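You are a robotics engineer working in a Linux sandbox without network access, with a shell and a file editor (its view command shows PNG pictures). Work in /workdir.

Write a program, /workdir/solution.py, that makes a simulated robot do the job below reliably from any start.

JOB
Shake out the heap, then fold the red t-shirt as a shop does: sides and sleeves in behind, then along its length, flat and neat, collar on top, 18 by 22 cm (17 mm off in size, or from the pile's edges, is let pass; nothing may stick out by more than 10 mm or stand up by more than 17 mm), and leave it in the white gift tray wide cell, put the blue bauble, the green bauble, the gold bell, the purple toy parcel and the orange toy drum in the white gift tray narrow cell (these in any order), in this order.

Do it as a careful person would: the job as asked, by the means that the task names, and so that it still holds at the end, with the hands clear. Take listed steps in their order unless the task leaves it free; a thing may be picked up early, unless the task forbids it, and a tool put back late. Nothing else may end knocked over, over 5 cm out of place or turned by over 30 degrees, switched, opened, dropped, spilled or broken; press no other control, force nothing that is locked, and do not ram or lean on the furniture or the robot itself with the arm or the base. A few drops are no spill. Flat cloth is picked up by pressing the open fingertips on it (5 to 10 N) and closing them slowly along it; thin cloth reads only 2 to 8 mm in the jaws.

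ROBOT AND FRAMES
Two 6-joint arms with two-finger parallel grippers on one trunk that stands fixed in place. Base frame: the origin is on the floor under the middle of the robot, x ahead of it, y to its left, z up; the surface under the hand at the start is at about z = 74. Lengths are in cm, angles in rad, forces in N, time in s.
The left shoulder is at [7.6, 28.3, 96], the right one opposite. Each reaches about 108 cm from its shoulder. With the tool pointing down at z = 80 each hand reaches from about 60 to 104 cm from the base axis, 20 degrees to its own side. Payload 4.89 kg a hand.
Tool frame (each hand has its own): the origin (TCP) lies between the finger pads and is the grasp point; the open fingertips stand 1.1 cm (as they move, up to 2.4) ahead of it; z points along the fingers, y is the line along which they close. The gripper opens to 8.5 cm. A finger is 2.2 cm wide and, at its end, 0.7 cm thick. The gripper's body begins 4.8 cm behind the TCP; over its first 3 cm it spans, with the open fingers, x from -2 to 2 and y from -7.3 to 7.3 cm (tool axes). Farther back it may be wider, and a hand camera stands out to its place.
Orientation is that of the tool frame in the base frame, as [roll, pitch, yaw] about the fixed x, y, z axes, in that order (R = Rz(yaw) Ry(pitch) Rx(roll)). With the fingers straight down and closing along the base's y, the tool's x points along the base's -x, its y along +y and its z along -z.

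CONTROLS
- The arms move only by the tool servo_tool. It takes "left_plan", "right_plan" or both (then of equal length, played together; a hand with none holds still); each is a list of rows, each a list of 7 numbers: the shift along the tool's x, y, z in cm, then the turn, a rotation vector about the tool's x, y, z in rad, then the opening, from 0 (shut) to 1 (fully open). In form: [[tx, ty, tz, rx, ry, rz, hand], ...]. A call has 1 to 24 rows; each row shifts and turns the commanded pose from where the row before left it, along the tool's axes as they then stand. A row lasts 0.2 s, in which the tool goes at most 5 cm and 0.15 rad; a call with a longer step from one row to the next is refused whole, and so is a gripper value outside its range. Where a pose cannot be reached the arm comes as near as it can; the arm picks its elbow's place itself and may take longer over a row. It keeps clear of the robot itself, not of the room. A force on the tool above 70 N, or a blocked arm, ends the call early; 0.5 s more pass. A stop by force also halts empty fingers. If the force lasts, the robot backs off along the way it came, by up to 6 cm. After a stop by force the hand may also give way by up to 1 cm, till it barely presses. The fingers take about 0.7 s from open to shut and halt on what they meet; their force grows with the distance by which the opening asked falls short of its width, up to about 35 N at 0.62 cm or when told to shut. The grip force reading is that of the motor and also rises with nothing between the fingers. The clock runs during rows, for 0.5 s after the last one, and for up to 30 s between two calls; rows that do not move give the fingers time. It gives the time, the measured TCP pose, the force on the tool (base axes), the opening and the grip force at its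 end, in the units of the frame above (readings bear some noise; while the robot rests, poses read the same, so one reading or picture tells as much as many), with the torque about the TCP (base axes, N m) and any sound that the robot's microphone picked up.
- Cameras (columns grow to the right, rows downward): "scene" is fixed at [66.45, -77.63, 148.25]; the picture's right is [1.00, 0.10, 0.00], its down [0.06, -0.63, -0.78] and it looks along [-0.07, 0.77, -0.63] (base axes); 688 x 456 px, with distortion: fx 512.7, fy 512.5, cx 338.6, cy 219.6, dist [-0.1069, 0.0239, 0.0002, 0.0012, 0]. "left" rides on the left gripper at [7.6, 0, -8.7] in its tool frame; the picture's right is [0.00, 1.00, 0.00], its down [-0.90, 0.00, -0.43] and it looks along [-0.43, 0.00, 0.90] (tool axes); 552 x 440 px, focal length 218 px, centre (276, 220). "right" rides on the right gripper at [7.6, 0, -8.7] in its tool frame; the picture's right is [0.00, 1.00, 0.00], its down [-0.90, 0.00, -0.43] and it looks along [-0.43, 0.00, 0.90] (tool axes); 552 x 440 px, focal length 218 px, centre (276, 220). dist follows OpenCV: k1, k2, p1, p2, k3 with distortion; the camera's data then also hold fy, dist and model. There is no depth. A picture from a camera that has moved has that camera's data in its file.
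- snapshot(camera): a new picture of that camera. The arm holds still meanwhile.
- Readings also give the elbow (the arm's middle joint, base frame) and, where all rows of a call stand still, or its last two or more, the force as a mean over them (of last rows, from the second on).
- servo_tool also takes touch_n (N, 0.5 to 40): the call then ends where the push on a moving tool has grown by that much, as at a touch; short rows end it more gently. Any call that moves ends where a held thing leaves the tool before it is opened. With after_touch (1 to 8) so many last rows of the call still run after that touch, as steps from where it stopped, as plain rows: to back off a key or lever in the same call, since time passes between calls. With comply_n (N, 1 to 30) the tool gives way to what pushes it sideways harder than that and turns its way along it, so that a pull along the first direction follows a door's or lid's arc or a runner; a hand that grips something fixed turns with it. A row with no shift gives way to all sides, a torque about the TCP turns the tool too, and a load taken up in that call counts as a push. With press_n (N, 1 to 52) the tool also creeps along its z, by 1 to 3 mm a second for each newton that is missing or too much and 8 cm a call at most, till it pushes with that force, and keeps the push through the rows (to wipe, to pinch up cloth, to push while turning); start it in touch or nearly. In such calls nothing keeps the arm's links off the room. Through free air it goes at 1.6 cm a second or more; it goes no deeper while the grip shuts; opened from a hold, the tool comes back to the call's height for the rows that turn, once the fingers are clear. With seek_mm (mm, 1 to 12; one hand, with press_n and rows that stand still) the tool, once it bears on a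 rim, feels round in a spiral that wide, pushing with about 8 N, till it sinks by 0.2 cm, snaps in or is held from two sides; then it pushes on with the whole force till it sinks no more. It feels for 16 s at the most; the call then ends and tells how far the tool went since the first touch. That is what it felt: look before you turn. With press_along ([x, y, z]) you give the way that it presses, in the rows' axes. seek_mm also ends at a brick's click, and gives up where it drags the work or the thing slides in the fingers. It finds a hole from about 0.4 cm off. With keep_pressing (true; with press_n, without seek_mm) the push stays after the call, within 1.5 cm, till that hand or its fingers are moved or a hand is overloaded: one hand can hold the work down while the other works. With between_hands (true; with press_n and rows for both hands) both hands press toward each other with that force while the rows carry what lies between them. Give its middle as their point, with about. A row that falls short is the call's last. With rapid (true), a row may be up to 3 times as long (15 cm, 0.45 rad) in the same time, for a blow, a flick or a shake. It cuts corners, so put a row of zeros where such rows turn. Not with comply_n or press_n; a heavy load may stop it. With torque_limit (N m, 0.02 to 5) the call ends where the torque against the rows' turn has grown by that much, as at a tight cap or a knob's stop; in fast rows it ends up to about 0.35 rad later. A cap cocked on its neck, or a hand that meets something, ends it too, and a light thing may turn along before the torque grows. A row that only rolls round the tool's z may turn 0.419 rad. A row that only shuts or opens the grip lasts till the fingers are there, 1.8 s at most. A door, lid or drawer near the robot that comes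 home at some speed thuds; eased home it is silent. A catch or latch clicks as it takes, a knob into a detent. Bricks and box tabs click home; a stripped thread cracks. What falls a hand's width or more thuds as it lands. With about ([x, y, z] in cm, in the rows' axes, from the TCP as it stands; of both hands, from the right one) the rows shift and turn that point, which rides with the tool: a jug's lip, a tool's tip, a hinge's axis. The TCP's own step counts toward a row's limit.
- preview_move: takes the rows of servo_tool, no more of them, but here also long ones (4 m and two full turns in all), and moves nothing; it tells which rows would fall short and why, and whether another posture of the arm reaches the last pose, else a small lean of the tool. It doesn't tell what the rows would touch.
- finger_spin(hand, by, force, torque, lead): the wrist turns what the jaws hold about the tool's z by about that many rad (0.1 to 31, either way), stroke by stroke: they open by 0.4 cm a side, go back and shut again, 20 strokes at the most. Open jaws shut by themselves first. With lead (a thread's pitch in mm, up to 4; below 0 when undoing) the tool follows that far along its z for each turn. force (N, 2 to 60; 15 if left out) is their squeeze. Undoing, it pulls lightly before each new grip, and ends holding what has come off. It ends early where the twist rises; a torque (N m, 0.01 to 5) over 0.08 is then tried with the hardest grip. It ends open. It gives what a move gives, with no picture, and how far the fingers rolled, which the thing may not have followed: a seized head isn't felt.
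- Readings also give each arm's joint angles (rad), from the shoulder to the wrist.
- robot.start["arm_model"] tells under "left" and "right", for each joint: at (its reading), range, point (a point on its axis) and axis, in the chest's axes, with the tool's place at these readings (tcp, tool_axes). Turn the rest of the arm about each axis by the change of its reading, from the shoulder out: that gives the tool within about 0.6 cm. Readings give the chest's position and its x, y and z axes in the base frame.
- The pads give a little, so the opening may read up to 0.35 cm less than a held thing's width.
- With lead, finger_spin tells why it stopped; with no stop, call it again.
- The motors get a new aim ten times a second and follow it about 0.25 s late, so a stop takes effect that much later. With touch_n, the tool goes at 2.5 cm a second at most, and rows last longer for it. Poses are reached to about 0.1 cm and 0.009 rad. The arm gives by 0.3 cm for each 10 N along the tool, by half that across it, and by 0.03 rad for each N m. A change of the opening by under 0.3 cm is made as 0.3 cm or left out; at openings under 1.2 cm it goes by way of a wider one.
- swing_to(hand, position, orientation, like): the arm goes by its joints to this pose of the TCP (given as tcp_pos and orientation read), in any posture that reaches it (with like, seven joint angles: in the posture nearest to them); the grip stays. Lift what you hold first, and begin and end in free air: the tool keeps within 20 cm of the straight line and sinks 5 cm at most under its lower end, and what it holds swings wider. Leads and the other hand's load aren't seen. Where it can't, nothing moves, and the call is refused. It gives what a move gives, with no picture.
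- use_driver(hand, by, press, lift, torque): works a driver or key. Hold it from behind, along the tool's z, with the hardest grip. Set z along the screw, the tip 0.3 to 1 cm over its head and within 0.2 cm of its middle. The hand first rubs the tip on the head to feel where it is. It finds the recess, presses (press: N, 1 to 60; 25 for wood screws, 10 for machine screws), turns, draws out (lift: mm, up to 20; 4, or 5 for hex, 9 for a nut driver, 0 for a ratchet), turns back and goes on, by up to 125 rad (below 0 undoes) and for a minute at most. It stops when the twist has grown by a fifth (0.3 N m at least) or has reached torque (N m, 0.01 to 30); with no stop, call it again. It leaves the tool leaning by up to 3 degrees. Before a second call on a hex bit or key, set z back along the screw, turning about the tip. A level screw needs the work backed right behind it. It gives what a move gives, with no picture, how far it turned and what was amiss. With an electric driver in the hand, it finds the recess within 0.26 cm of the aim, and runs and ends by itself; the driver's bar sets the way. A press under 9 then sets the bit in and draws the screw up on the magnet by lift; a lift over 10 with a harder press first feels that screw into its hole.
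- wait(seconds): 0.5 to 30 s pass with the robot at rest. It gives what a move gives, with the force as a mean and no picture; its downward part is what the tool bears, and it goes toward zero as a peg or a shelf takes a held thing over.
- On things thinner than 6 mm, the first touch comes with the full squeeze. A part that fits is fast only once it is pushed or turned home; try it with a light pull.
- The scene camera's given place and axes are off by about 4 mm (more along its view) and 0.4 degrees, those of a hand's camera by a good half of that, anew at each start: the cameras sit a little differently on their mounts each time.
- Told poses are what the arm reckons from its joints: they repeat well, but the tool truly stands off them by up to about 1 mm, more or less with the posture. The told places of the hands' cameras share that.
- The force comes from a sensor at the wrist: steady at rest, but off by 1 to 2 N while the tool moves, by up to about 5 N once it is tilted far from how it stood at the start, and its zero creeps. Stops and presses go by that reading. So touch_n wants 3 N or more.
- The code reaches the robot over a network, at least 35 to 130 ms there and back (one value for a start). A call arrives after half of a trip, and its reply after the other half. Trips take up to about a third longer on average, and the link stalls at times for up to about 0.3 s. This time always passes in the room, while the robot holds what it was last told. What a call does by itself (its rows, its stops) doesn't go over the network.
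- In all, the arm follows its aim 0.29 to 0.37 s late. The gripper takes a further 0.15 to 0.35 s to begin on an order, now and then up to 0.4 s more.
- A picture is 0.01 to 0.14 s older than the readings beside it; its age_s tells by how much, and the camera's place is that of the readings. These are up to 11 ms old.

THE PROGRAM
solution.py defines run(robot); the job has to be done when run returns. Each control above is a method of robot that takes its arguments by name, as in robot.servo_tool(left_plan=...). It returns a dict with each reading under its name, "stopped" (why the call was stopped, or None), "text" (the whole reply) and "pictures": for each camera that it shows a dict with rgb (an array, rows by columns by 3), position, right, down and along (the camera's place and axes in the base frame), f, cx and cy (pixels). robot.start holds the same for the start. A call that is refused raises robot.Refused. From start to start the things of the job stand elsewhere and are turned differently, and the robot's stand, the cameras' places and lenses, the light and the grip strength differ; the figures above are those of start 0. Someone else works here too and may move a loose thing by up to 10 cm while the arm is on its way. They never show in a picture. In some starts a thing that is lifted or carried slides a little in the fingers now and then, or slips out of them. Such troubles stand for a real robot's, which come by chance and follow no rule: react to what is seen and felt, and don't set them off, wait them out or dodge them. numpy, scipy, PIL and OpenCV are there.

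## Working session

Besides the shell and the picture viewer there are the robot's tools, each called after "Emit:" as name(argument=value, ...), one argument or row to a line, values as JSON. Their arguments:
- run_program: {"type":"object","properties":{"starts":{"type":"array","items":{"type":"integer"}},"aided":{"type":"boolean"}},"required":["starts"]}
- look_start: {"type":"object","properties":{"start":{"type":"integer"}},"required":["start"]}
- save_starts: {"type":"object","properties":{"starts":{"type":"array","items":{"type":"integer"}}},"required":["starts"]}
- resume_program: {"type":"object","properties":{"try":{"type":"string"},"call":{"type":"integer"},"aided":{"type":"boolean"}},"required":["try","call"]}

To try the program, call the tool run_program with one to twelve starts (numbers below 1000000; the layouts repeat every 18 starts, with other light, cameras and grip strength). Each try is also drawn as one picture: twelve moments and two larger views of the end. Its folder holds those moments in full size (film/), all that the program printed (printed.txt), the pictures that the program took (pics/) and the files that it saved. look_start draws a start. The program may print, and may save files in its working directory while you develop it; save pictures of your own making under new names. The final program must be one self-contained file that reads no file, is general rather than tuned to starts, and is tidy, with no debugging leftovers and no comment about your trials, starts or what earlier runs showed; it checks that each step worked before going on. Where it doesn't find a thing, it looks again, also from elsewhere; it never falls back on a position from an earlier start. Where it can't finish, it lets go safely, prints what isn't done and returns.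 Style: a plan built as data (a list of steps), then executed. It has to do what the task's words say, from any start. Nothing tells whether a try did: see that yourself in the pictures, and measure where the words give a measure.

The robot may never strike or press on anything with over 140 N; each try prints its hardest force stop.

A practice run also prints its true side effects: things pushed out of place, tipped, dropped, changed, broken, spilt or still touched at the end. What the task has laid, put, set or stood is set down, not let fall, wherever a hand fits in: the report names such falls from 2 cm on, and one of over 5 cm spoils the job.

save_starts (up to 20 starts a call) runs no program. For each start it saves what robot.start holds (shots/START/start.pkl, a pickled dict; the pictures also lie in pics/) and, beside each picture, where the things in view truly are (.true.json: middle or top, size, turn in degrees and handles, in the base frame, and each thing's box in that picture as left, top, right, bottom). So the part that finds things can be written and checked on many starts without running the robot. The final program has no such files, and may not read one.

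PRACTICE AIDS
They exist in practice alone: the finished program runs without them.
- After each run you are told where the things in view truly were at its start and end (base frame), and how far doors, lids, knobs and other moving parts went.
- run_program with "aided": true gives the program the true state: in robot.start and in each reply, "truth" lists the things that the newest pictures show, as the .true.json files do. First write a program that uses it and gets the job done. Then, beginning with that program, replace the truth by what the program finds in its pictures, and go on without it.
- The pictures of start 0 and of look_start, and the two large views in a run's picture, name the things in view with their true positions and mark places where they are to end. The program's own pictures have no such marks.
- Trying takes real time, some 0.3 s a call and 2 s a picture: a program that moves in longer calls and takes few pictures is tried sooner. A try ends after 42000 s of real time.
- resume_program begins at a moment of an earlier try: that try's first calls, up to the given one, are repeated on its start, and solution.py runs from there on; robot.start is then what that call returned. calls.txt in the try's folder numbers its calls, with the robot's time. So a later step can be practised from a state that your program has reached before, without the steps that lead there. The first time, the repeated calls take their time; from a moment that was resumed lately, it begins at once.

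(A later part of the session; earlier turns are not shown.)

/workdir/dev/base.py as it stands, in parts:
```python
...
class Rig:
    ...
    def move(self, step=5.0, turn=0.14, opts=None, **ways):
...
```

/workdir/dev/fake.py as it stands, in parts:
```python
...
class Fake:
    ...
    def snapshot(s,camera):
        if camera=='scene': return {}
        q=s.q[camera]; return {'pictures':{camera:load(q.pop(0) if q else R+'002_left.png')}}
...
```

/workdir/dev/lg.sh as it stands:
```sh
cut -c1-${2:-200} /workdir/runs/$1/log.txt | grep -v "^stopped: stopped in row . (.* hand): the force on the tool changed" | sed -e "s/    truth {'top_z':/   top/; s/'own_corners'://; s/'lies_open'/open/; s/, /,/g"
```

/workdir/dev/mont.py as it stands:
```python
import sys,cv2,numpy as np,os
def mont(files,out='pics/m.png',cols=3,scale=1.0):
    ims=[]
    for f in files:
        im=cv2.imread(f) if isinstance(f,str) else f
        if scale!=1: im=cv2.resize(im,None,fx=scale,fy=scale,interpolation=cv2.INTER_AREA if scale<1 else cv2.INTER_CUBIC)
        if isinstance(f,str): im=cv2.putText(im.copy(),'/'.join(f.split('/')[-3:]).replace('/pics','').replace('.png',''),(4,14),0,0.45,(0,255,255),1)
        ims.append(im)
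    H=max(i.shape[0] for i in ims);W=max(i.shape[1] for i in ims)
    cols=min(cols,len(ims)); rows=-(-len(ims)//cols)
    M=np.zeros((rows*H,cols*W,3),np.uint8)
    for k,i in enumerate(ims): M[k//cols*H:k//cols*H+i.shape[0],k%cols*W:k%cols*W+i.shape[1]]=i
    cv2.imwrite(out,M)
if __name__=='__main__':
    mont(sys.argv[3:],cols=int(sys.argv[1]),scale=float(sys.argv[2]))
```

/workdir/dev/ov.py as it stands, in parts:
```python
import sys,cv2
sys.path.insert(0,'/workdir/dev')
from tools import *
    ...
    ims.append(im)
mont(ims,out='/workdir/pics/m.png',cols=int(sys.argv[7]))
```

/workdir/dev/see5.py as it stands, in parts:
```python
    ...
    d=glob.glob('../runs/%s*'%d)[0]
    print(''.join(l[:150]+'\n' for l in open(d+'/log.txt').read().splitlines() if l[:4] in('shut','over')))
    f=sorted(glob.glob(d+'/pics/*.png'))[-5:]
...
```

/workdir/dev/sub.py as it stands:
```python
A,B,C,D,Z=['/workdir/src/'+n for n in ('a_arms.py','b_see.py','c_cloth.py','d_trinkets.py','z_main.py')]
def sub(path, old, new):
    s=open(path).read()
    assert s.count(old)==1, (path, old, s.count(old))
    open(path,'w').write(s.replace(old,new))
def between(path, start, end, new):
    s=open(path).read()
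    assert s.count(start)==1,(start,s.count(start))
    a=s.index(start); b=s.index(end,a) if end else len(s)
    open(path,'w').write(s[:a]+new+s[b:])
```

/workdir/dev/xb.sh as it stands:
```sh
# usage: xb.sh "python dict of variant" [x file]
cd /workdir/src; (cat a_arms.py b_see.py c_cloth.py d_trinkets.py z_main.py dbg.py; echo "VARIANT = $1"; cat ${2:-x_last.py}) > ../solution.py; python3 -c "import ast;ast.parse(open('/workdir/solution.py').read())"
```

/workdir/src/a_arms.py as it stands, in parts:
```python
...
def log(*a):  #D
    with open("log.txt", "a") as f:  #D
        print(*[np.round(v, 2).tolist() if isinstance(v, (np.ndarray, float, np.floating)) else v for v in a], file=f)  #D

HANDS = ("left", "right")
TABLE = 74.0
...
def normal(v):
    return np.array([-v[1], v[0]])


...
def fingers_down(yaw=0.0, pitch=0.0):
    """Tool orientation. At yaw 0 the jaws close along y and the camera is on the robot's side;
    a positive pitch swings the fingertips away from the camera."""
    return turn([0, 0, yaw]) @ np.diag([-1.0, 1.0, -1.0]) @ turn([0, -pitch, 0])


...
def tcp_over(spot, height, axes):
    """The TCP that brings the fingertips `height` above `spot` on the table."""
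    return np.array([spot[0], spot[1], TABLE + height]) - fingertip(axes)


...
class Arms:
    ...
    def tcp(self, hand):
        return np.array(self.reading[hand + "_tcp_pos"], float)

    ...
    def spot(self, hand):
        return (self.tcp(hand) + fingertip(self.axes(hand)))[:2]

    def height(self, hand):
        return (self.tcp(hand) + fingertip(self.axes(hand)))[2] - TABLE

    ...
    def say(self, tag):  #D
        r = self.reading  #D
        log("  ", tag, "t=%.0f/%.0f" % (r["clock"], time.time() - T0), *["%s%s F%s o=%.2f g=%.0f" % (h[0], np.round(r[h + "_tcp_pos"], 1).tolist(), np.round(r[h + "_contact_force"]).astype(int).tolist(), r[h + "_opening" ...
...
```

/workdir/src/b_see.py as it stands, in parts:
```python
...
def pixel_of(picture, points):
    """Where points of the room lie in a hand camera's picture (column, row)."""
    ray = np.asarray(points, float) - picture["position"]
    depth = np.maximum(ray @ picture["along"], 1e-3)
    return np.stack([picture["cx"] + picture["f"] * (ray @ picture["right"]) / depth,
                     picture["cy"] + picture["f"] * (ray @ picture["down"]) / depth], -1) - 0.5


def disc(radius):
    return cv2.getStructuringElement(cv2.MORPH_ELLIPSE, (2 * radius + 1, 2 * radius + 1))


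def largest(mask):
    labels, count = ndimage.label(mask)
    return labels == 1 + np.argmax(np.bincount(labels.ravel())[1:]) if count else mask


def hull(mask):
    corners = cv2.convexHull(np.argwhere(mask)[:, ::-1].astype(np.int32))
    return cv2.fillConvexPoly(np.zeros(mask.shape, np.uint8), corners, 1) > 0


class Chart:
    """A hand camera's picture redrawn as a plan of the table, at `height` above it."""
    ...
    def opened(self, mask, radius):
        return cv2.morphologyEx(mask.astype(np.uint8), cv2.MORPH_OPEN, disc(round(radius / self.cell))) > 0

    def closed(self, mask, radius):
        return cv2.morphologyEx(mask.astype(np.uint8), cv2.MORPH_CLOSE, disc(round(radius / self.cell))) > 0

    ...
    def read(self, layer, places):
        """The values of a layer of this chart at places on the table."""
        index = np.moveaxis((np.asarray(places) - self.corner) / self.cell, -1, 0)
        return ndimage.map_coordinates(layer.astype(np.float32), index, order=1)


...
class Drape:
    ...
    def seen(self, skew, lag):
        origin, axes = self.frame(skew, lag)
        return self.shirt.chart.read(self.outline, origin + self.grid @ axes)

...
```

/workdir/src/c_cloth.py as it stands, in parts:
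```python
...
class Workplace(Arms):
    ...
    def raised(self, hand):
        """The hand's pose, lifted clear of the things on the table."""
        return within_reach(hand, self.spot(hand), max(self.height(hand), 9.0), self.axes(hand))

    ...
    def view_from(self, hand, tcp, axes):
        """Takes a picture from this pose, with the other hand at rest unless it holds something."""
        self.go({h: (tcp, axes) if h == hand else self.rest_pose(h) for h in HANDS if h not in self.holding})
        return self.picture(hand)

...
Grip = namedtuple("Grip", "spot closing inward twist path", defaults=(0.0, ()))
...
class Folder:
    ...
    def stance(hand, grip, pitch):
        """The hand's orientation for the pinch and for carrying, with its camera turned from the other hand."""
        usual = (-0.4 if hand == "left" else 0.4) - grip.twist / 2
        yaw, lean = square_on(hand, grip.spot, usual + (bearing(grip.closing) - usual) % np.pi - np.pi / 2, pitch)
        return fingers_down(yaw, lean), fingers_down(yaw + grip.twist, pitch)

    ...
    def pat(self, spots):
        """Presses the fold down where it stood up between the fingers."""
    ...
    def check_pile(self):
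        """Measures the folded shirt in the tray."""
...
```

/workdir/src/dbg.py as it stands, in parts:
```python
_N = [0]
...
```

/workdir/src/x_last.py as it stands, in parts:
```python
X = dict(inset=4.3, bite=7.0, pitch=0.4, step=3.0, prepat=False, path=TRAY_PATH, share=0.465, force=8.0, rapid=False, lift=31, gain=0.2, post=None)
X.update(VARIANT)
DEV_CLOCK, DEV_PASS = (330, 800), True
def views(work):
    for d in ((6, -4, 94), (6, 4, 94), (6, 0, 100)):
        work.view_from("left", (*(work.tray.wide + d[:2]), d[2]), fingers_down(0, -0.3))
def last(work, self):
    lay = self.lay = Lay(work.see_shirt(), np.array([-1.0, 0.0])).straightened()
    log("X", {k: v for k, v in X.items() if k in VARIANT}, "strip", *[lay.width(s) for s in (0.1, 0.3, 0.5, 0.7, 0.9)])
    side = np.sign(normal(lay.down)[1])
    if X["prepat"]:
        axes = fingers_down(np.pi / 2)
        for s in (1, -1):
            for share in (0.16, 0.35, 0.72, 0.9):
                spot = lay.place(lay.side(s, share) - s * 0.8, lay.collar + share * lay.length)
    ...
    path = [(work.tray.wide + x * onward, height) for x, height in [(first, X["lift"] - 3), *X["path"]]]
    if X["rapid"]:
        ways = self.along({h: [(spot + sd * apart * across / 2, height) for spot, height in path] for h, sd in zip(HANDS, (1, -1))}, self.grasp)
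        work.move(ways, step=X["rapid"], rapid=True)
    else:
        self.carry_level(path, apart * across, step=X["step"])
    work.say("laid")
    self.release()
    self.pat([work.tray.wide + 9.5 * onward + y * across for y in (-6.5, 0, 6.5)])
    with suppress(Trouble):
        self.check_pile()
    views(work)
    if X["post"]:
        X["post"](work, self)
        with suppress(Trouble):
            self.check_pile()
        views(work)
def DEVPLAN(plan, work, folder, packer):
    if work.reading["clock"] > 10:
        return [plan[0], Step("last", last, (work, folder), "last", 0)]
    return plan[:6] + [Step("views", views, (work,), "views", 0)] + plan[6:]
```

```bash
cd /workdir && cat > dev/piles.py <<'E'
# usage: piles.py 'glob' [index from the end] [scale]
import sys,cv2,numpy as np,glob,re
sys.path.insert(0,'/workdir/dev')
from mont import mont
k=int(sys.argv[2]) if len(sys.argv)>2 else 1; sc=float(sys.argv[3]) if len(sys.argv)>3 else 1.5
ims=[]
for d in sorted(glob.glob('/workdir/runs/'+sys.argv[1]),key=lambda d:(d.split('/')[-1][:3],int(d.split('start')[1]))):
    fs=sorted(glob.glob(d+'/dbg_*.png'))
    if len(fs)<k: continue
    im=cv2.imread(fs[-k])
    if im.shape[0]>250: im=im[10:-10,70:-70]
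    im=cv2.resize(im,None,fx=sc,fy=sc,interpolation=cv2.INTER_CUBIC)
    top=re.findall(r'top (\S+)',open(d+'/log.txt').read())
    cv2.putText(im,d.split('/')[-1].replace('start','')+' '+(top[-k] if top else ''),(5,15),0,0.5,(0,255,255)); ims.append(im)
mont(ims,out='/workdir/pics/m.png',cols=6)
E
python3 dev/piles.py '027_*' 1 1.6; cp pics/m.png pics/m1.png; python3 dev/piles.py '027_*' 2 1.35; python3 - <<'E'
import cv2,numpy as np
a,b=cv2.imread('pics/m1.png'),cv2.imread('pics/m.png'); W=max(a.shape[1],b.shape[1])
cv2.imwrite('pics/m.png',np.vstack([np.pad(x,((0,0),(0,W-x.shape[1]),(0,0))) for x in (a,b)]))
E
for s in 0 2 4 6 7 8 9 12 13 14 16 17; do echo $s $(grep TRUE runs/027_start$s/log.txt | tail -1 | sed 's/.*top/top/'); done
```

```text
0 top 79.2 open 0.23 corners [[63.1, 14.3, 76.7], [63.0, 30.6, 75.4], [43.8, 31.2, 75.4], [43.5, 16.1, 75.5]] c [53.0, 23.0, 76.1]
2 top 79.3 open 0.23 corners [[63.6, 15.3, 76.6], [63.3, 31.3, 76.1], [45.1, 31.6, 75.3], [44.2, 15.7, 75.0]] c [53.6, 22.9, 76.2]
4 top 79.3 open 0.24 corners [[49.7, 10.1, 76.2], [67.6, 11.4, 75.7], [68.2, 26.8, 75.7], [48.1, 27.5, 74.6]] c [58.8, 19.2, 76.3]
6 top 78.9 open 0.24 corners [[44.3, 10.1, 75.3], [64.2, 10.5, 76.1], [63.7, 26.2, 76.2], [43.6, 25.9, 75.6]] c [53.3, 18.5, 76.0]
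7 top 79.8 open 0.23 corners [[58.2, 15.0, 75.8], [59.2, 30.1, 75.3], [39.2, 30.6, 75.2], [38.7, 15.4, 75.4]] c [48.2, 22.8, 76.2]
8 top 78.4 open 0.25 corners [[63.6, 12.7, 75.2], [64.9, 30.1, 76.4], [44.4, 30.1, 76.2], [44.0, 16.0, 75.2]] c [54.0, 22.8, 76.0]
9 top 78.7 open 0.24 corners [[44.6, 15.3, 75.0], [64.5, 14.7, 76.0], [64.7, 30.7, 75.7], [44.7, 31.1, 75.7]] c [53.9, 23.3, 75.9]
12 top 78.6 open 0.25 corners [[73.4, 14.9, 75.9], [73.9, 31.8, 76.7], [54.5, 31.1, 76.1], [53.3, 16.4, 75.3]] c [63.5, 23.6, 75.9]
13 top 79.4 open 0.24 corners [[53.3, 2.7, 75.4], [73.9, 0.9, 75.3], [74.3, 17.1, 75.1], [55.2, 16.2, 75.6]] c [63.3, 8.8, 76.4]
14 top 78.6 open 0.24 corners [[49.0, 11.3, 75.9], [68.7, 9.2, 76.5], [68.5, 27.0, 76.9], [49.0, 26.5, 75.9]] c [58.9, 18.8, 75.9]
16 top 78.8 open 0.25 corners [[63.0, 3.1, 75.2], [63.5, 21.0, 76.6], [43.9, 20.9, 75.8], [44.2, 5.2, 75.0]] c [53.8, 12.9, 75.9]
17 top 79.1 open 0.24 corners [[54.6, 5.8, 75.0], [73.5, 4.3, 74.7], [73.7, 20.3, 77.2], [54.2, 21.2, 76.2]] c [63.7, 13.9, 76.0]
```

View /workdir/pics/m.png

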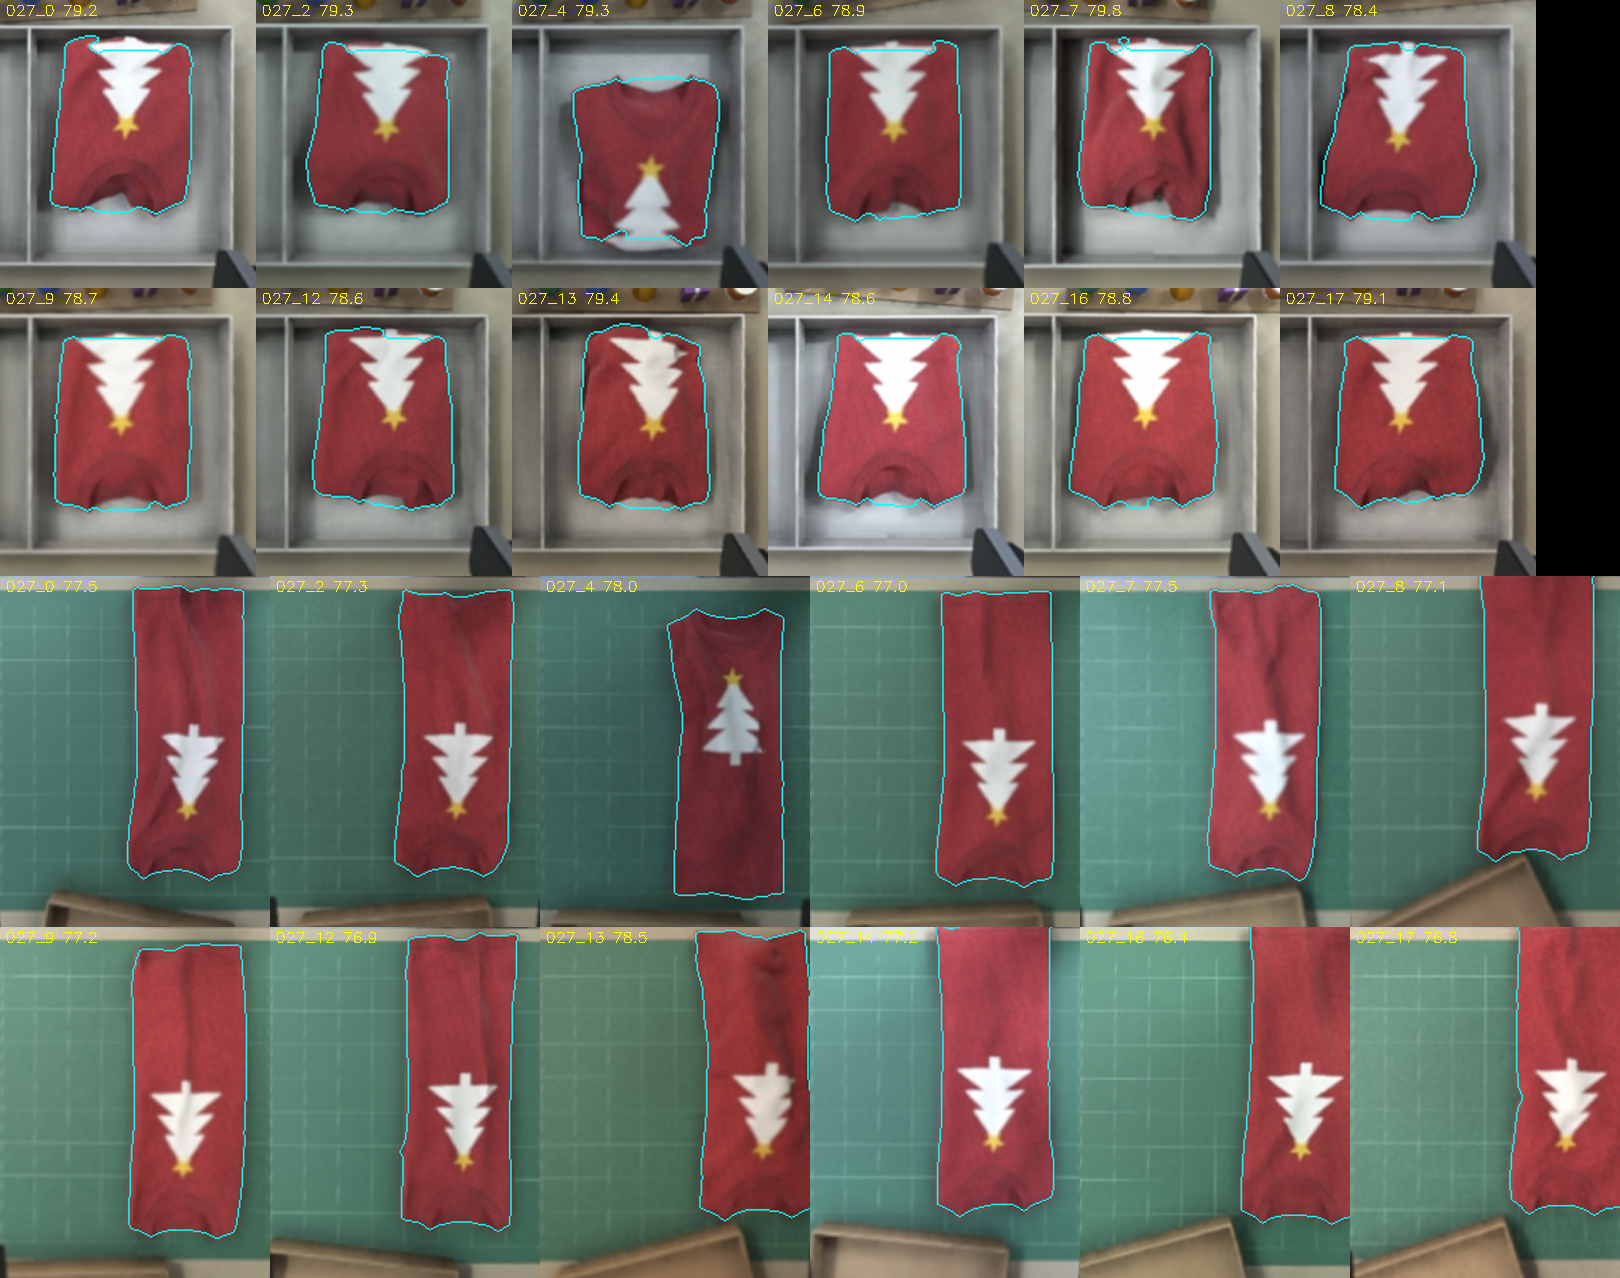

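```bash
cd /workdir && cp solution.py /tmp/sol_027.py && cat > solution.py <<'E'
import time
def run(robot):
    print("wall", time.time(), "clock", robot.start["clock"], sorted(robot.start)[:40])
E
for s in 0 9 14 4; do echo == $s; grep -E "^lay|^fold|^pile|^drape" runs/027_start$s/log.txt | cut -c1-22 | tail -5| tr '\n' '|'; echo; grep snapshot runs/027_start$s/calls.txt | head -24 | awk '{printf "%s:%s ",$1,$2}'; echo; done
```

```text
== 0
drape t=85 apart 29.72|lay len 42.94 collar e|fold t=109 left edge r|fold t=133 right edge |pile t=182 len 21.9 wi|
2:2.2 4:3.6 5:3.7 12:20.4 15:28.2 29:58.2 30:58.3 42:85.4 43:85.4 51:108.7 52:108.8 61:133.2 62:133.2 64:135.0 70:152.0 83:181.7 84:182.0 86:184.5 88:185.9 90:188.2 94:195.2 97:197.3 100:199.6 103:201.2 
== 9
drape t=163 apart 30.0|lay len 42.29 collar e|fold t=188 left edge r|fold t=209 right edge |pile t=256 len 22.1 wi|
2:3.5 4:5.8 5:5.9 12:24.6 15:33.3 33:66.9 34:67.0 48:100.7 49:100.8 62:131.0 63:131.1 75:163.0 76:163.1 84:188.1 85:188.2 93:208.8 94:208.9 96:210.8 102:226.6 115:255.7 116:256.1 118:257.7 120:259.1 122:260.6 
== 14
drape t=100 apart 29.9|lay len 42.02 collar e|fold t=120 left edge r|fold t=145 right edge |pile t=198 len 21.7 wi|
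2:2.2 4:4.3 6:6.9 7:7.0 14:27.5 17:36.1 31:67.6 32:67.7 45:99.7 46:99.8 54:120.3 55:120.4 63:145.5 64:145.6 66:148.5 72:167.9 85:198.3 86:198.7 88:200.3 90:202.6 92:204.0 96:211.3 99:214.3 102:217.4 
== 4
drape t=171 apart 29.9|lay len 41.76 collar e|fold t=194 left edge r|fold t=217 right edge |pile t=264 len 21.0 wi|
2:2.3 4:3.9 5:3.9 12:18.9 15:26.5 33:55.3 34:55.4 35:56.4 36:56.4 43:74.0 46:81.7 60:110.0 61:110.0 75:141.8 76:141.9 88:170.7 89:170.7 97:193.5 98:193.6 106:216.6 107:216.7 109:218.4 115:235.9 128:264.2 
```

Emit:
resume_program(
  try="027_start0",
  call=11,
)

```text
start 0: the program ran to its end; ended at 20 s after 0 calls; force stops 0; side effects: gift tee is still touched; picture: runs/028_start0/film.png
truly, at the start (base frame, cm): white gift tray wide cell top [56.0, 23.6, 74.4], turned -90.0 degrees; red t-shirt middle [50.0, -19.2, 77.6], its own corners (two of the hem, then the upper outer ends) [[43.8, -19.6, 74.1], [49.0, -19.1, 74.1], [53.7, -28.8, 74.1], [45.5, -12.3, 74.1]], the middle of its top edge [56.6, -20.7, 75.0], 18% lying open; blue bauble middle [37.0, 11.4, 76.5], turned -86.0 degrees; white gift tray narrow cell top [56.0, 8.6, 74.4], turned -90.0 degrees; green bauble middle [37.4, 5.4, 76.5], turned -86.0 degrees; gold bell middle [36.7, 17.4, 75.9], turned -86.0 degrees; purple toy parcel middle [36.3, 23.4, 75.8], turned -80.0 degrees; orange toy drum middle [35.9, 29.4, 75.7], turned -86.0 degrees; white gift tray middle [56.0, 20.5, 76.0], turned -90.0 degrees; trimmings card middle [36.7, 17.4, 74.4], turned -86.0 degrees; checked tea towel middle [89.7, 12.1, 76.9], its own corners [[81.0, 22.6, 76.1], [88.7, 21.5, 74.1], [95.7, 1.6, 74.2], [83.9, 17.1, 80.3]], 16% lying open
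truly, at the end (base frame, cm): white gift tray wide cell top [56.0, 23.6, 74.4], turned -90.0 degrees; red t-shirt middle [48.1, -3.7, 107.4], its own corners (two of the hem, then the upper outer ends) [[54.3, -8.3, 85.5], [54.3, -0.2, 100.6], [49.7, -6.7, 131.7], [44.4, -2.5, 87.9]], the middle of its top edge [50.6, -10.1, 111.2], 10% lying open; blue bauble middle [37.0, 11.4, 76.5], turned -86.0 degrees; white gift tray narrow cell top [56.0, 8.6, 74.4], turned -90.0 degrees; green bauble middle [37.4, 5.4, 76.5], turned -86.0 degrees; gold bell middle [36.7, 17.4, 75.9], turned -86.0 degrees; purple toy parcel middle [36.3, 23.4, 75.8], turned -80.0 degrees; white gift tray middle [56.0, 20.5, 76.0], turned -90.0 degrees; trimmings card middle [36.7, 17.4, 74.4], turned -86.0 degrees; checked tea towel middle [89.7, 12.1, 76.9], its own corners [[81.0, 22.6, 76.1], [88.7, 21.5, 74.1], [95.7, 1.6, 74.2], [83.9, 17.1, 80.3]], 16% lying open
wall 1798907032.9030538 clock 20.4 ['arm_model', 'chest axes', 'chest position', 'clock', 'left_contact_force', 'left_elbow', 'left_ft_torque', 'left_grip_force', 'left_joint angles', 'left_opening', 'left_orientation', 'left_tcp_pos', 'pictures', "right joints allow a turn about the tool's z of", 'right_contact_force', 'right_elbow', 'right_ft_torque', 'right_grip_force', 'right_joint angles', 'right_opening', 'right_orientation', 'right_tcp_pos', 'stopped', 'text']
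```

Emit:
resume_program(
  try="027_start14",
  call=11,
)

```text
start 14: the program ran to its end; ended at 21 s after 0 calls; force stops 0; side effects: gift tee is still touched; picture: runs/029_start14/film.png
truly, at the start (base frame, cm): white gift tray wide cell top [61.0, 18.6, 74.4], turned -90.0 degrees; red t-shirt middle [55.0, -24.2, 77.6], its own corners (two of the hem, then the upper outer ends) [[48.8, -24.6, 74.1], [54.0, -24.1, 74.1], [58.7, -33.8, 74.1], [50.5, -17.3, 74.1]], the middle of its top edge [61.6, -25.7, 75.0], 18% lying open; blue bauble middle [40.3, 13.4, 76.5], turned -95.0 degrees; white gift tray narrow cell top [61.0, 3.6, 74.4], turned -90.0 degrees; green bauble middle [39.8, 7.5, 76.5], turned -95.0 degrees; gold bell middle [40.8, 19.4, 75.9], turned -95.0 degrees; purple toy parcel middle [41.3, 25.4, 75.8], turned -89.0 degrees; orange toy drum middle [41.9, 31.4, 75.7], turned -95.0 degrees; trimmings card middle [40.8, 19.4, 74.4], turned -95.0 degrees; white gift tray middle [61.0, 15.5, 76.0], turned -90.0 degrees
truly, at the end (base frame, cm): white gift tray wide cell top [61.0, 18.6, 74.4], turned -90.0 degrees; red t-shirt middle [55.0, -24.3, 77.5], its own corners (two of the hem, then the upper outer ends) [[48.8, -24.6, 74.1], [54.1, -24.3, 74.1], [59.3, -33.5, 74.1], [50.5, -17.3, 74.1]], the middle of its top edge [61.6, -25.7, 75.0], 18% lying open; blue bauble middle [40.3, 13.4, 76.5], turned -95.0 degrees; white gift tray narrow cell top [61.0, 3.6, 74.4], turned -90.0 degrees; green bauble middle [39.8, 7.5, 76.5], turned -95.0 degrees; gold bell middle [40.8, 19.4, 75.9], turned -95.0 degrees; purple toy parcel middle [41.3, 25.4, 75.8], turned -89.0 degrees; orange toy drum middle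 [41.9, 31.4, 75.7], turned -95.0 degrees; shirt carton middle [88.2, -37.7, 76.5], turned -96.0 degrees; white gift tray middle [61.0, 15.5, 76.0], turned -90.0 degrees; short yellow candle middle [41.0, -64.5, 75.8], turned -90.0 degrees; trimmings card middle [40.8, 19.4, 74.4], turned -95.0 degrees; checked tea towel middle [94.7, 7.1, 76.9], its own corners [[86.0, 17.5, 76.1], [93.7, 16.5, 74.1], [100.7, -3.5, 74.2], [88.9, 12.1, 80.3]], 16% lying open; short red candle middle [41.0, -71.0, 75.8], turned -90.0 degrees; green gift tray middle [60.5, -77.0, 75.6], turned -90.0 degrees
wall 1798907182.8637457 clock 21.0 ['arm_model', 'chest axes', 'chest position', 'clock', 'left_contact_force', 'left_elbow', 'left_ft_torque', 'left_grip_force', 'left_joint angles', 'left_opening', 'left_orientation', 'left_tcp_pos', 'pictures', "right joints allow a turn about the tool's z of", 'right_contact_force', 'right_elbow', 'right_ft_torque', 'right_grip_force', 'right_joint angles', 'right_opening', 'right_orientation', 'right_tcp_pos', 'stopped', 'text']
```

```bash
cd /workdir && python3 - <<'E'
import sys; sys.path.insert(0,'dev')
from sub import *
X='/workdir/src/x_last.py'
between(X,'def views(work):','def last(work, self):','''from itertools import combinations
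class Relief:
    LEVELS = np.arange(0.4, 6.6, 0.15)
    def __init__(self, pictures, centre):
        self.chart = chart = Chart(pictures[-1], centre, (15, 13), 2.8, cell=0.1)
        greys = [np.log(p["rgb"].sum(-1, dtype=np.float32) + 30) for p in pictures]
        scores = []
        for level in self.LEVELS:
            grains = []
            for picture, grey in zip(pictures, greys):
                pixels = pixel_of(picture, np.dstack([chart.places, np.full(chart.seen.shape, TABLE + level)]))
                view = cv2.remap(grey, pixels.astype(np.float32), None, cv2.INTER_LINEAR)
                grain = cv2.GaussianBlur(view, (0, 0), 0.8) - cv2.GaussianBlur(view, (0, 0), 4)
                grains.append(grain / np.sqrt(cv2.GaussianBlur(grain ** 2, (0, 0), 3) + 1e-5))
            scores.append(cv2.GaussianBlur(np.mean([a * b for a, b in combinations(grains, 2)], 0), (0, 0), 6))
        self.height, self.sure = self.LEVELS[np.argmax(scores, 0)], np.max(scores, 0)
        cloth = hull(largest(chart.closed(chart.opened(chart.red & chart.seen, 0.3), 1.0)))
        self.inner = (cv2.erode(cloth.astype(np.uint8), disc(6)) > 0) & (self.sure > 0.25)
        self.smooth = ndimage.median_filter(self.height, 7)
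        best = np.unravel_index(np.argmax(self.smooth * self.inner), self.inner.shape)
        self.peak, self.top, self.usual = chart.places[best], self.smooth[best], np.median(self.height[self.inner])
def views(work, tag=""):
    pictures = [work.view_from("left", (*(work.tray.wide + d[:2]), d[2]), fingers_down(0, -0.3)) for d in ((6, -4, 94), (6, 4, 94), (6, 0, 100))]
    r = Relief(pictures, work.tray.wide)
    true = [t["top_z"] for t in work.robot.snapshot(camera="scene").get("truth", []) or [] if t["name"] == "red t-shirt"]
    log("relief", tag, "top", r.top, "median", r.usual, "pct", np.percentile(r.height[r.inner], [10, 90, 98]), "at", r.peak - work.tray.wide, "true", np.array(true) - 74, "sure", r.inner.sum() / 100)
    v = cv2.applyColorMap(np.clip((r.height - 0.4) / 5.2 * 255, 0, 255).astype(np.uint8), cv2.COLORMAP_TURBO)
    v[r.sure < 0.25] //= 3
    _N.append(0)
    cv2.imwrite("rel_%02d.png" % len(_N), np.vstack([r.chart.rgb[10:270, :, ::-1].astype(np.uint8), v[10:270]]) if r.peak is not None else v)
    return r
def press_at(work, spot, force, width=2.0, yaw=0.0):
    axes = fingers_down(yaw)
    work.move({"left": [(tcp_over(work.spot("left"), max(8, work.height("left")), work.axes("left")),), (tcp_over(spot, 8, axes), axes, width), (tcp_over(spot, 6, axes),)]})
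    work.move({"left": [(tcp_over(spot, 0.0, axes),)]}, step=0.5, touch_n=force)
    work.say("press")
    work.move({"left": [(tcp_over(spot, 9, axes),)]})
def spread_at(work, self, centre, apart, by, force=4.0, width=6.0):
    across = normal(work.tray.along)
    spots = {h: centre + s * apart / 2 * across for h, s in zip(HANDS, (1, -1))}
    axes = {h: self.stance(h, Grip(spots[h], work.tray.along, None), 0.4)[0] for h in HANDS}
    work.move({h: [work.raised(h), (tcp_over(spots[h], 10, axes[h]), axes[h], width), (tcp_over(spots[h], 6, axes[h]),)] for h in HANDS})
    work.move({h: [(tcp_over(spots[h], 0.3, axes[h]),)] for h in HANDS}, step=0.5, touch_n=force)
    work.say("spread down")
    work.move({h: [(work.tcp(h) + (*(s * by * across), 0),)] for h, s in zip(HANDS, (1, -1))}, step=0.5)
    work.say("spread out")
    work.move({h: [(work.tcp(h) + (0, 0, 8),)] for h in HANDS})
def post1(work, self, r):
    def measure(tag):
        with suppress(Trouble):
            self.check_pile()
        return views(work, tag)
    press_at(work, r.peak, 20)
    r = views(work, "pressed peak")
    way = np.sign(self.lay.down[0]) * work.tray.along
    spread_at(work, self, work.tray.wide - 3 * way, 11, 1.0)
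    r = measure("spread shoulders")
    spread_at(work, self, work.tray.wide + 7 * way, 11, 1.0)
    r = measure("spread fold")
''')
between(X,'''    views(work)
    if X["post"]:''','def DEVPLAN','''    r = views(work)
    if X["post"]:
        globals()[X["post"]](work, self, r)
''')
sub(X,'share=0.465','share=0.475')
E
cat > dev/rel.py <<'E'
import sys,cv2,glob,numpy as np
sys.path.insert(0,'/workdir/dev')
from mont import mont
ims=[]
for g in sys.argv[3:]:
    for f in sorted(glob.glob('/workdir/runs/'+g+('' if g.endswith('png') else '/rel_*.png'))):
        im=cv2.imread(f); im=cv2.resize(im,None,fx=float(sys.argv[2]),fy=float(sys.argv[2]),interpolation=cv2.INTER_AREA)
        cv2.putText(im,f.split('/')[-2].replace('start','')+' '+f[-6:-4],(3,12),0,0.45,(0,255,255)); ims.append(im)
mont(ims,out='/workdir/pics/m.png',cols=int(sys.argv[1]))
E
cat > dev/xl.sh <<'E'
for d in "$@"; do echo "== $d"; grep -E "^X|^strip|^pile|^relief|^fold|^lay|TROUBLE|Error|^note" /workdir/runs/$d/log.txt | cut -c1-175; tail -3 /workdir/runs/$d/printed.txt | grep -v "plan has run"; done
E
bash dev/xb.sh "dict(post='post1')"; sed -n '59,63p' runs/027_start0/calls.txt
```

```text
59 129.4 s servo_tool
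60 133.1 s servo_tool
61 133.2 s snapshot
62 133.2 s snapshot
63 135.0 s servo_tool
```

Emit:
resume_program(
  try="027_start0",
  call=60,
  aided=true,
)

```text
start 0: the program ran to its end; ended at 240 s after 74 calls; force stops 0; side effects: none; picture: runs/030_start0/film.png
truly, at the start (base frame, cm): white gift tray wide cell top [56.0, 23.6, 74.4], turned -90.0 degrees; red t-shirt middle [50.0, -19.2, 77.6], its own corners (two of the hem, then the upper outer ends) [[43.8, -19.6, 74.1], [49.0, -19.1, 74.1], [53.7, -28.8, 74.1], [45.5, -12.3, 74.1]], the middle of its top edge [56.6, -20.7, 75.0], 18% lying open; blue bauble middle [37.0, 11.4, 76.5], turned -86.0 degrees; white gift tray narrow cell top [56.0, 8.6, 74.4], turned -90.0 degrees; green bauble middle [37.4, 5.4, 76.5], turned -86.0 degrees; gold bell middle [36.7, 17.4, 75.9], turned -86.0 degrees; purple toy parcel middle [36.3, 23.4, 75.8], turned -80.0 degrees; orange toy drum middle [35.9, 29.4, 75.7], turned -86.0 degrees; white gift tray middle [56.0, 20.5, 76.0], turned -90.0 degrees; trimmings card middle [36.7, 17.4, 74.4], turned -86.0 degrees; checked tea towel middle [89.7, 12.1, 76.9], its own corners [[81.0, 22.6, 76.1], [88.7, 21.5, 74.1], [95.7, 1.6, 74.2], [83.9, 17.1, 80.3]], 16% lying open
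truly, at the end (base frame, cm): white gift tray wide cell top [56.0, 23.6, 74.4], turned -90.0 degrees; red t-shirt middle [53.0, 22.9, 75.8], its own corners (two of the hem, then the upper outer ends) [[63.5, 25.9, 74.9], [62.6, 18.1, 75.0], [58.0, 25.1, 76.8], [56.3, 20.0, 75.6]], the middle of its top edge [63.3, 22.0, 74.6], 25% lying open; blue bauble middle [37.0, 11.4, 76.5], turned -86.0 degrees; white gift tray narrow cell top [56.0, 8.6, 74.4], turned -90.0 degrees; green bauble middle [37.4, 5.4, 76.5], turned -86.0 degrees; gold bell middle [36.7, 17.4, 75.9], turned -86.0 degrees; purple toy parcel middle [36.3, 23.4, 75.8], turned -80.0 degrees; orange toy drum middle [35.9, 29.4, 75.7], turned -86.0 degrees; white gift tray middle [56.0, 20.5, 76.0], turned -90.0 degrees; trimmings card middle [36.7, 17.4, 74.4], turned -86.0 degrees; checked tea towel middle [89.7, 12.1, 76.9], its own corners [[81.0, 22.6, 76.1], [88.7, 21.5, 74.1], [95.7, 1.6, 74.2], [83.9, 17.1, 80.3]], 16% lying open; short yellow candle middle [36.0, -59.5, 75.8], turned -90.0 degrees; shirt carton middle [86.9, -27.2, 76.5], turned -101.0 degrees
The plan has run to its end.
```

```bash
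cd /workdir; bash dev/xl.sh 030_start0; grep -E "press|spread" runs/030_start0/log.txt | cut -c1-160; python3 dev/rel.py 6 1.0 030_start0
```

```text
== 030_start0
X {'post': 'post1'} strip 16.9 16.1 15.7 16.1 16.5
pile t=184 len 22.4 width 17.92 widths 15.8 16.3 17.2 17.6 17.75 star u 0.18 axis [1.0, -0.08]
relief  top 6.55 median 3.25 pct [2.5, 4.6, 5.05] at [-10.0, -1.3] true [5.0] sure 304.3
relief pressed peak top 6.4 median 3.4 pct [2.65, 4.6, 5.2] at [-10.3, -1.6] true [5.1] sure 312.27
pile t=215 len 22.6 width 18.25 widths 15.9 16.5 17.5 18.05 18.0 star u 0.15 axis [1.0, -0.08]
relief spread shoulders top 6.55 median 3.1 pct [2.5, 4.15, 4.45] at [-10.0, -1.4] true [4.3] sure 321.34
pile t=234 len 22.3 width 18.3 widths 16.5 17.1 17.7 18.0 18.0 star u 0.18 axis [1.0, -0.08]
relief spread fold top 6.55 median 3.1 pct [2.5, 4.15, 4.6] at [-10.9, -2.1] true [4.3] sure 314.31
   press t=195/1633 l[45.9, 22.1, 77.7] F[0, -1, 5] o=1.95 g=0 r[53.3, -32.9, 106.1] F[0, 0, 0] o=8.51 g=0
relief pressed peak top 6.4 median 3.4 pct [2.65, 4.6, 5.2] at [-10.3, -1.6] true [5.1] sure 312.27
   spread down t=209/1686 l[58.9, 28.9, 77.4] F[1, -2, 2] o=6.05 g=0 r[58.8, 18.0, 77.4] F[0, 1, 3] o=5.92 g=1
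   spread out t=211/1715 l[58.7, 29.8, 77.4] F[0, -5, 2] o=6.05 g=0 r[58.7, 17.0, 77.4] F[0, 3, 2] o=5.92 g=0
relief spread shoulders top 6.55 median 3.1 pct [2.5, 4.15, 4.45] at [-10.0, -1.4] true [4.3] sure 321.34
   spread down t=228/1776 l[48.8, 28.8, 77.6] F[1, -2, 2] o=5.95 g=1 r[48.8, 18.0, 77.4] F[0, 0, 3] o=5.95 g=0
   spread out t=229/1796 l[48.8, 29.7, 77.5] F[1, -4, 2] o=5.95 g=0 r[48.8, 17.0, 77.5] F[0, 4, 4] o=5.95 g=0
relief spread fold top 6.55 median 3.1 pct [2.5, 4.15, 4.6] at [-10.9, -2.1] true [4.3] sure 314.31
```

View /workdir/pics/m.png

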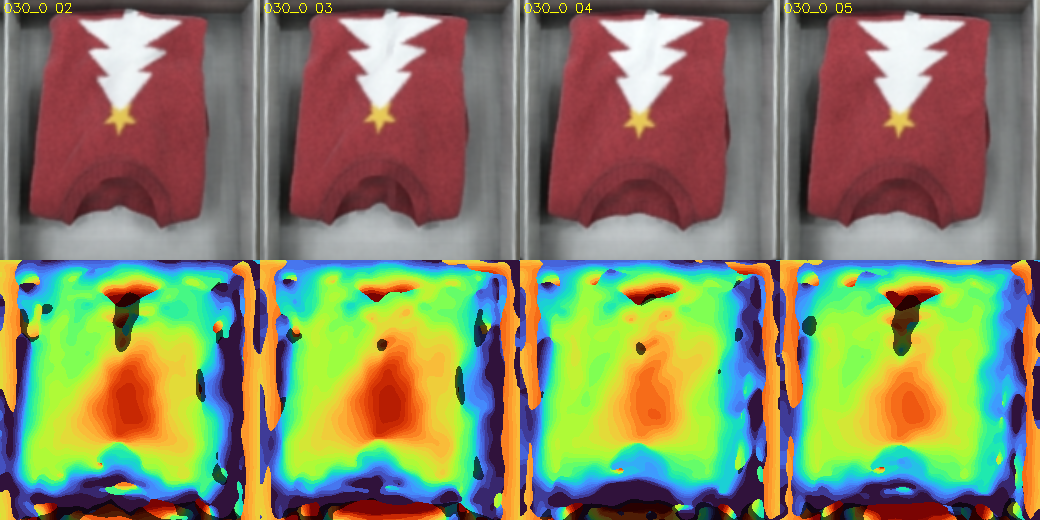

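```bash
cd /workdir && python3 - <<'E'
import sys; sys.path.insert(0,'dev')
from sub import *
X='/workdir/src/x_last.py'
between(X,'        cloth = hull(largest(chart.closed(','        self.smooth','''        self.inner = (cv2.erode(chart.opened(chart.red & chart.seen, 0.3).astype(np.uint8), disc(6)) > 0) & (self.sure > 0.25)
''')
sub(X,'def last(work, self):','''def post2(work, self, r):
    def measure(tag):
        with suppress(Trouble):
            self.check_pile()
        return views(work, tag)
    way = np.sign(self.lay.down[0]) * work.tray.along
    spread_at(work, self, work.tray.wide + 8 * way, 11, 1.4, width=5.0)
    r = measure("spread fold")
    spread_at(work, self, work.tray.wide - 3 * way, 12, 1.5, width=7.0)
    r = measure("spread shoulders")
    press_at(work, r.peak, 10, width=5.0, yaw=0.0)
    r = measure("pressed peak")
    spread_at(work, self, work.tray.wide - 3 * way, 8, 1.0, width=7.0)
    r = measure("spread shoulders inner")
    spread_at(work, self, work.tray.wide + 2 * way, 12, 1.5, width=7.0)
    r = measure("spread middle")
def last(work, self):''')
sub(X,'''    self.pat([work.tray.wide + 9.5 * onward + y * across for y in (-6.5, 0, 6.5)])
''','''    if X.get("pat", True):
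        self.pat([work.tray.wide + 9.5 * onward + y * across for y in (-6.5, 0, 6.5)])
    else:
        work.move({h: [(work.tcp(h) + (0, 0, 8),)] for h in HANDS})
''')
E
bash dev/xb.sh "dict(post='post2',pat=False,share=0.468)"
```

```text
(no output)
```

Emit:
resume_program(
  try="027_start0",
  call=60,
  aided=true,
)

```text
start 0: the program ran to its end; ended at 262 s after 97 calls; force stops 0; side effects: none; picture: runs/031_start0/film.png
truly, at the start (base frame, cm): white gift tray wide cell top [56.0, 23.6, 74.4], turned -90.0 degrees; red t-shirt middle [50.0, -19.2, 77.6], its own corners (two of the hem, then the upper outer ends) [[43.8, -19.6, 74.1], [49.0, -19.1, 74.1], [53.7, -28.8, 74.1], [45.5, -12.3, 74.1]], the middle of its top edge [56.6, -20.7, 75.0], 18% lying open; blue bauble middle [37.0, 11.4, 76.5], turned -86.0 degrees; white gift tray narrow cell top [56.0, 8.6, 74.4], turned -90.0 degrees; green bauble middle [37.4, 5.4, 76.5], turned -86.0 degrees; gold bell middle [36.7, 17.4, 75.9], turned -86.0 degrees; purple toy parcel middle [36.3, 23.4, 75.8], turned -80.0 degrees; orange toy drum middle [35.9, 29.4, 75.7], turned -86.0 degrees; white gift tray middle [56.0, 20.5, 76.0], turned -90.0 degrees; trimmings card middle [36.7, 17.4, 74.4], turned -86.0 degrees; checked tea towel middle [89.7, 12.1, 76.9], its own corners [[81.0, 22.6, 76.1], [88.7, 21.5, 74.1], [95.7, 1.6, 74.2], [83.9, 17.1, 80.3]], 16% lying open
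truly, at the end (base frame, cm): white gift tray wide cell top [56.0, 23.6, 74.4], turned -90.0 degrees; red t-shirt middle [53.5, 22.0, 75.8], its own corners (two of the hem, then the upper outer ends) [[64.5, 27.7, 75.0], [65.0, 17.2, 75.6], [57.9, 22.1, 77.3], [57.9, 23.6, 76.4]], the middle of its top edge [63.3, 19.0, 75.4], 27% lying open; blue bauble middle [37.0, 11.4, 76.5], turned -86.0 degrees; white gift tray narrow cell top [56.0, 8.6, 74.4], turned -90.0 degrees; green bauble middle [37.4, 5.4, 76.5], turned -86.0 degrees; gold bell middle [36.7, 17.4, 75.9], turned -86.0 degrees; purple toy parcel middle [36.3, 23.4, 75.8], turned -80.0 degrees; orange toy drum middle [35.9, 29.4, 75.7], turned -86.0 degrees; white gift tray middle [56.0, 20.5, 76.0], turned -90.0 degrees; trimmings card middle [36.7, 17.4, 74.4], turned -86.0 degrees; checked tea towel middle [89.7, 12.1, 76.9], its own corners [[81.0, 22.6, 76.1], [88.7, 21.5, 74.1], [95.7, 1.6, 74.2], [83.9, 17.1, 80.3]], 16% lying open; short yellow candle middle [36.0, -59.5, 75.8], turned -90.0 degrees; shirt carton middle [86.9, -27.2, 76.5], turned -101.0 degrees
The plan has run to its end.
```

```bash
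cd /workdir; bash dev/xl.sh 031_start0; grep -E "^ +(press|spread)" runs/031_start0/log.txt | cut -c1-160; python3 dev/rel.py 6 1.0 031_start0
```

```text
== 031_start0
X {'share': 0.468, 'post': 'post2', 'pat': False} strip 16.9 16.1 15.7 16.1 16.4
pile t=166 len 21.5 width 18.33 widths 15.85 15.9 17.1 17.45 17.25 star u -0.55 axis [1.0, -0.02]
relief  top 6.25 median 3.85 pct [3.1, 5.5, 6.1] at [0.2, -0.9] true [6.1] sure 218.11
pile t=185 len 21.3 width 18.4 widths 16.5 16.5 17.55 17.7 17.3 star u -0.67 axis [1.0, 0.0]
relief spread fold top 6.1 median 3.55 pct [2.8, 5.2, 5.8] at [1.1, -1.1] true [5.8] sure 221.34
pile t=204 len 21.1 width 19.6 widths 16.7 17.1 18.4 19.1 18.4 star u -1.29 axis [1.0, 0.0]
relief spread shoulders top 5.2 median 3.1 pct [2.35, 4.6, 5.05] at [0.7, -1.3] true [5.1] sure 233.38
pile t=217 len 21.2 width 19.53 widths 16.7 17.1 18.4 18.75 18.5 star u -1.12 axis [1.0, 0.02]
relief pressed peak top 5.05 median 3.25 pct [2.5, 4.45, 4.9] at [0.8, -1.8] true [4.9] sure 234.69
pile t=236 len 21.3 width 19.93 widths 16.7 17.1 18.85 19.35 18.9 star u -1.14 axis [1.0, 0.02]
relief spread shoulders inner top 4.9 median 3.1 pct [2.5, 4.3, 4.75] at [1.0, -1.7] true [4.8] sure 238.34
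pile t=255 len 21.3 width 20.0 widths 17.1 17.8 19.5 19.5 19.1 star u -1.74 axis [1.0, 0.0]
relief spread middle top 4.75 median 2.95 pct [2.2, 4.3, 4.6] at [0.5, -1.9] true [4.6] sure 248.6
   spread down t=179/404 l[47.9, 28.8, 77.7] F[0, -1, 3] o=4.99 g=1 r[47.9, 18.0, 77.6] F[0, 1, 4] o=4.96 g=0
   spread out t=180/431 l[47.8, 30.2, 77.7] F[0, -4, 0] o=4.96 g=1 r[47.8, 16.6, 77.7] F[0, 3, 2] o=4.96 g=0
   spread down t=198/505 l[58.8, 29.4, 77.1] F[1, -1, 1] o=6.96 g=1 r[58.8, 17.5, 77.1] F[0, 1, 4] o=7.04 g=1
   spread out t=199/537 l[58.8, 30.8, 77.0] F[1, -2, 0] o=6.91 g=0 r[58.9, 16.0, 77.0] F[0, 2, 2] o=7.01 g=0
   press t=214/612 l[56.7, 22.1, 77.8] F[-1, -1, 6] o=4.99 g=1 r[53.3, -32.9, 106.0] F[0, 0, 0] o=8.51 g=0
   spread down t=230/688 l[58.8, 27.3, 77.2] F[0, -3, 2] o=7.04 g=0 r[58.8, 19.5, 77.2] F[0, 1, 4] o=7.01 g=0
   spread out t=231/720 l[58.8, 28.3, 77.2] F[0, -5, 2] o=7.04 g=0 r[58.9, 18.5, 77.2] F[0, 3, 2] o=7.01 g=0
   spread down t=249/788 l[53.9, 29.4, 77.1] F[0, -2, 1] o=7.04 g=1 r[53.9, 17.4, 77.2] F[0, 0, 4] o=7.07 g=1
   spread out t=251/813 l[53.8, 30.9, 77.0] F[0, -2, -1] o=7.04 g=0 r[53.9, 15.9, 77.1] F[0, 2, 3] o=7.04 g=0
```

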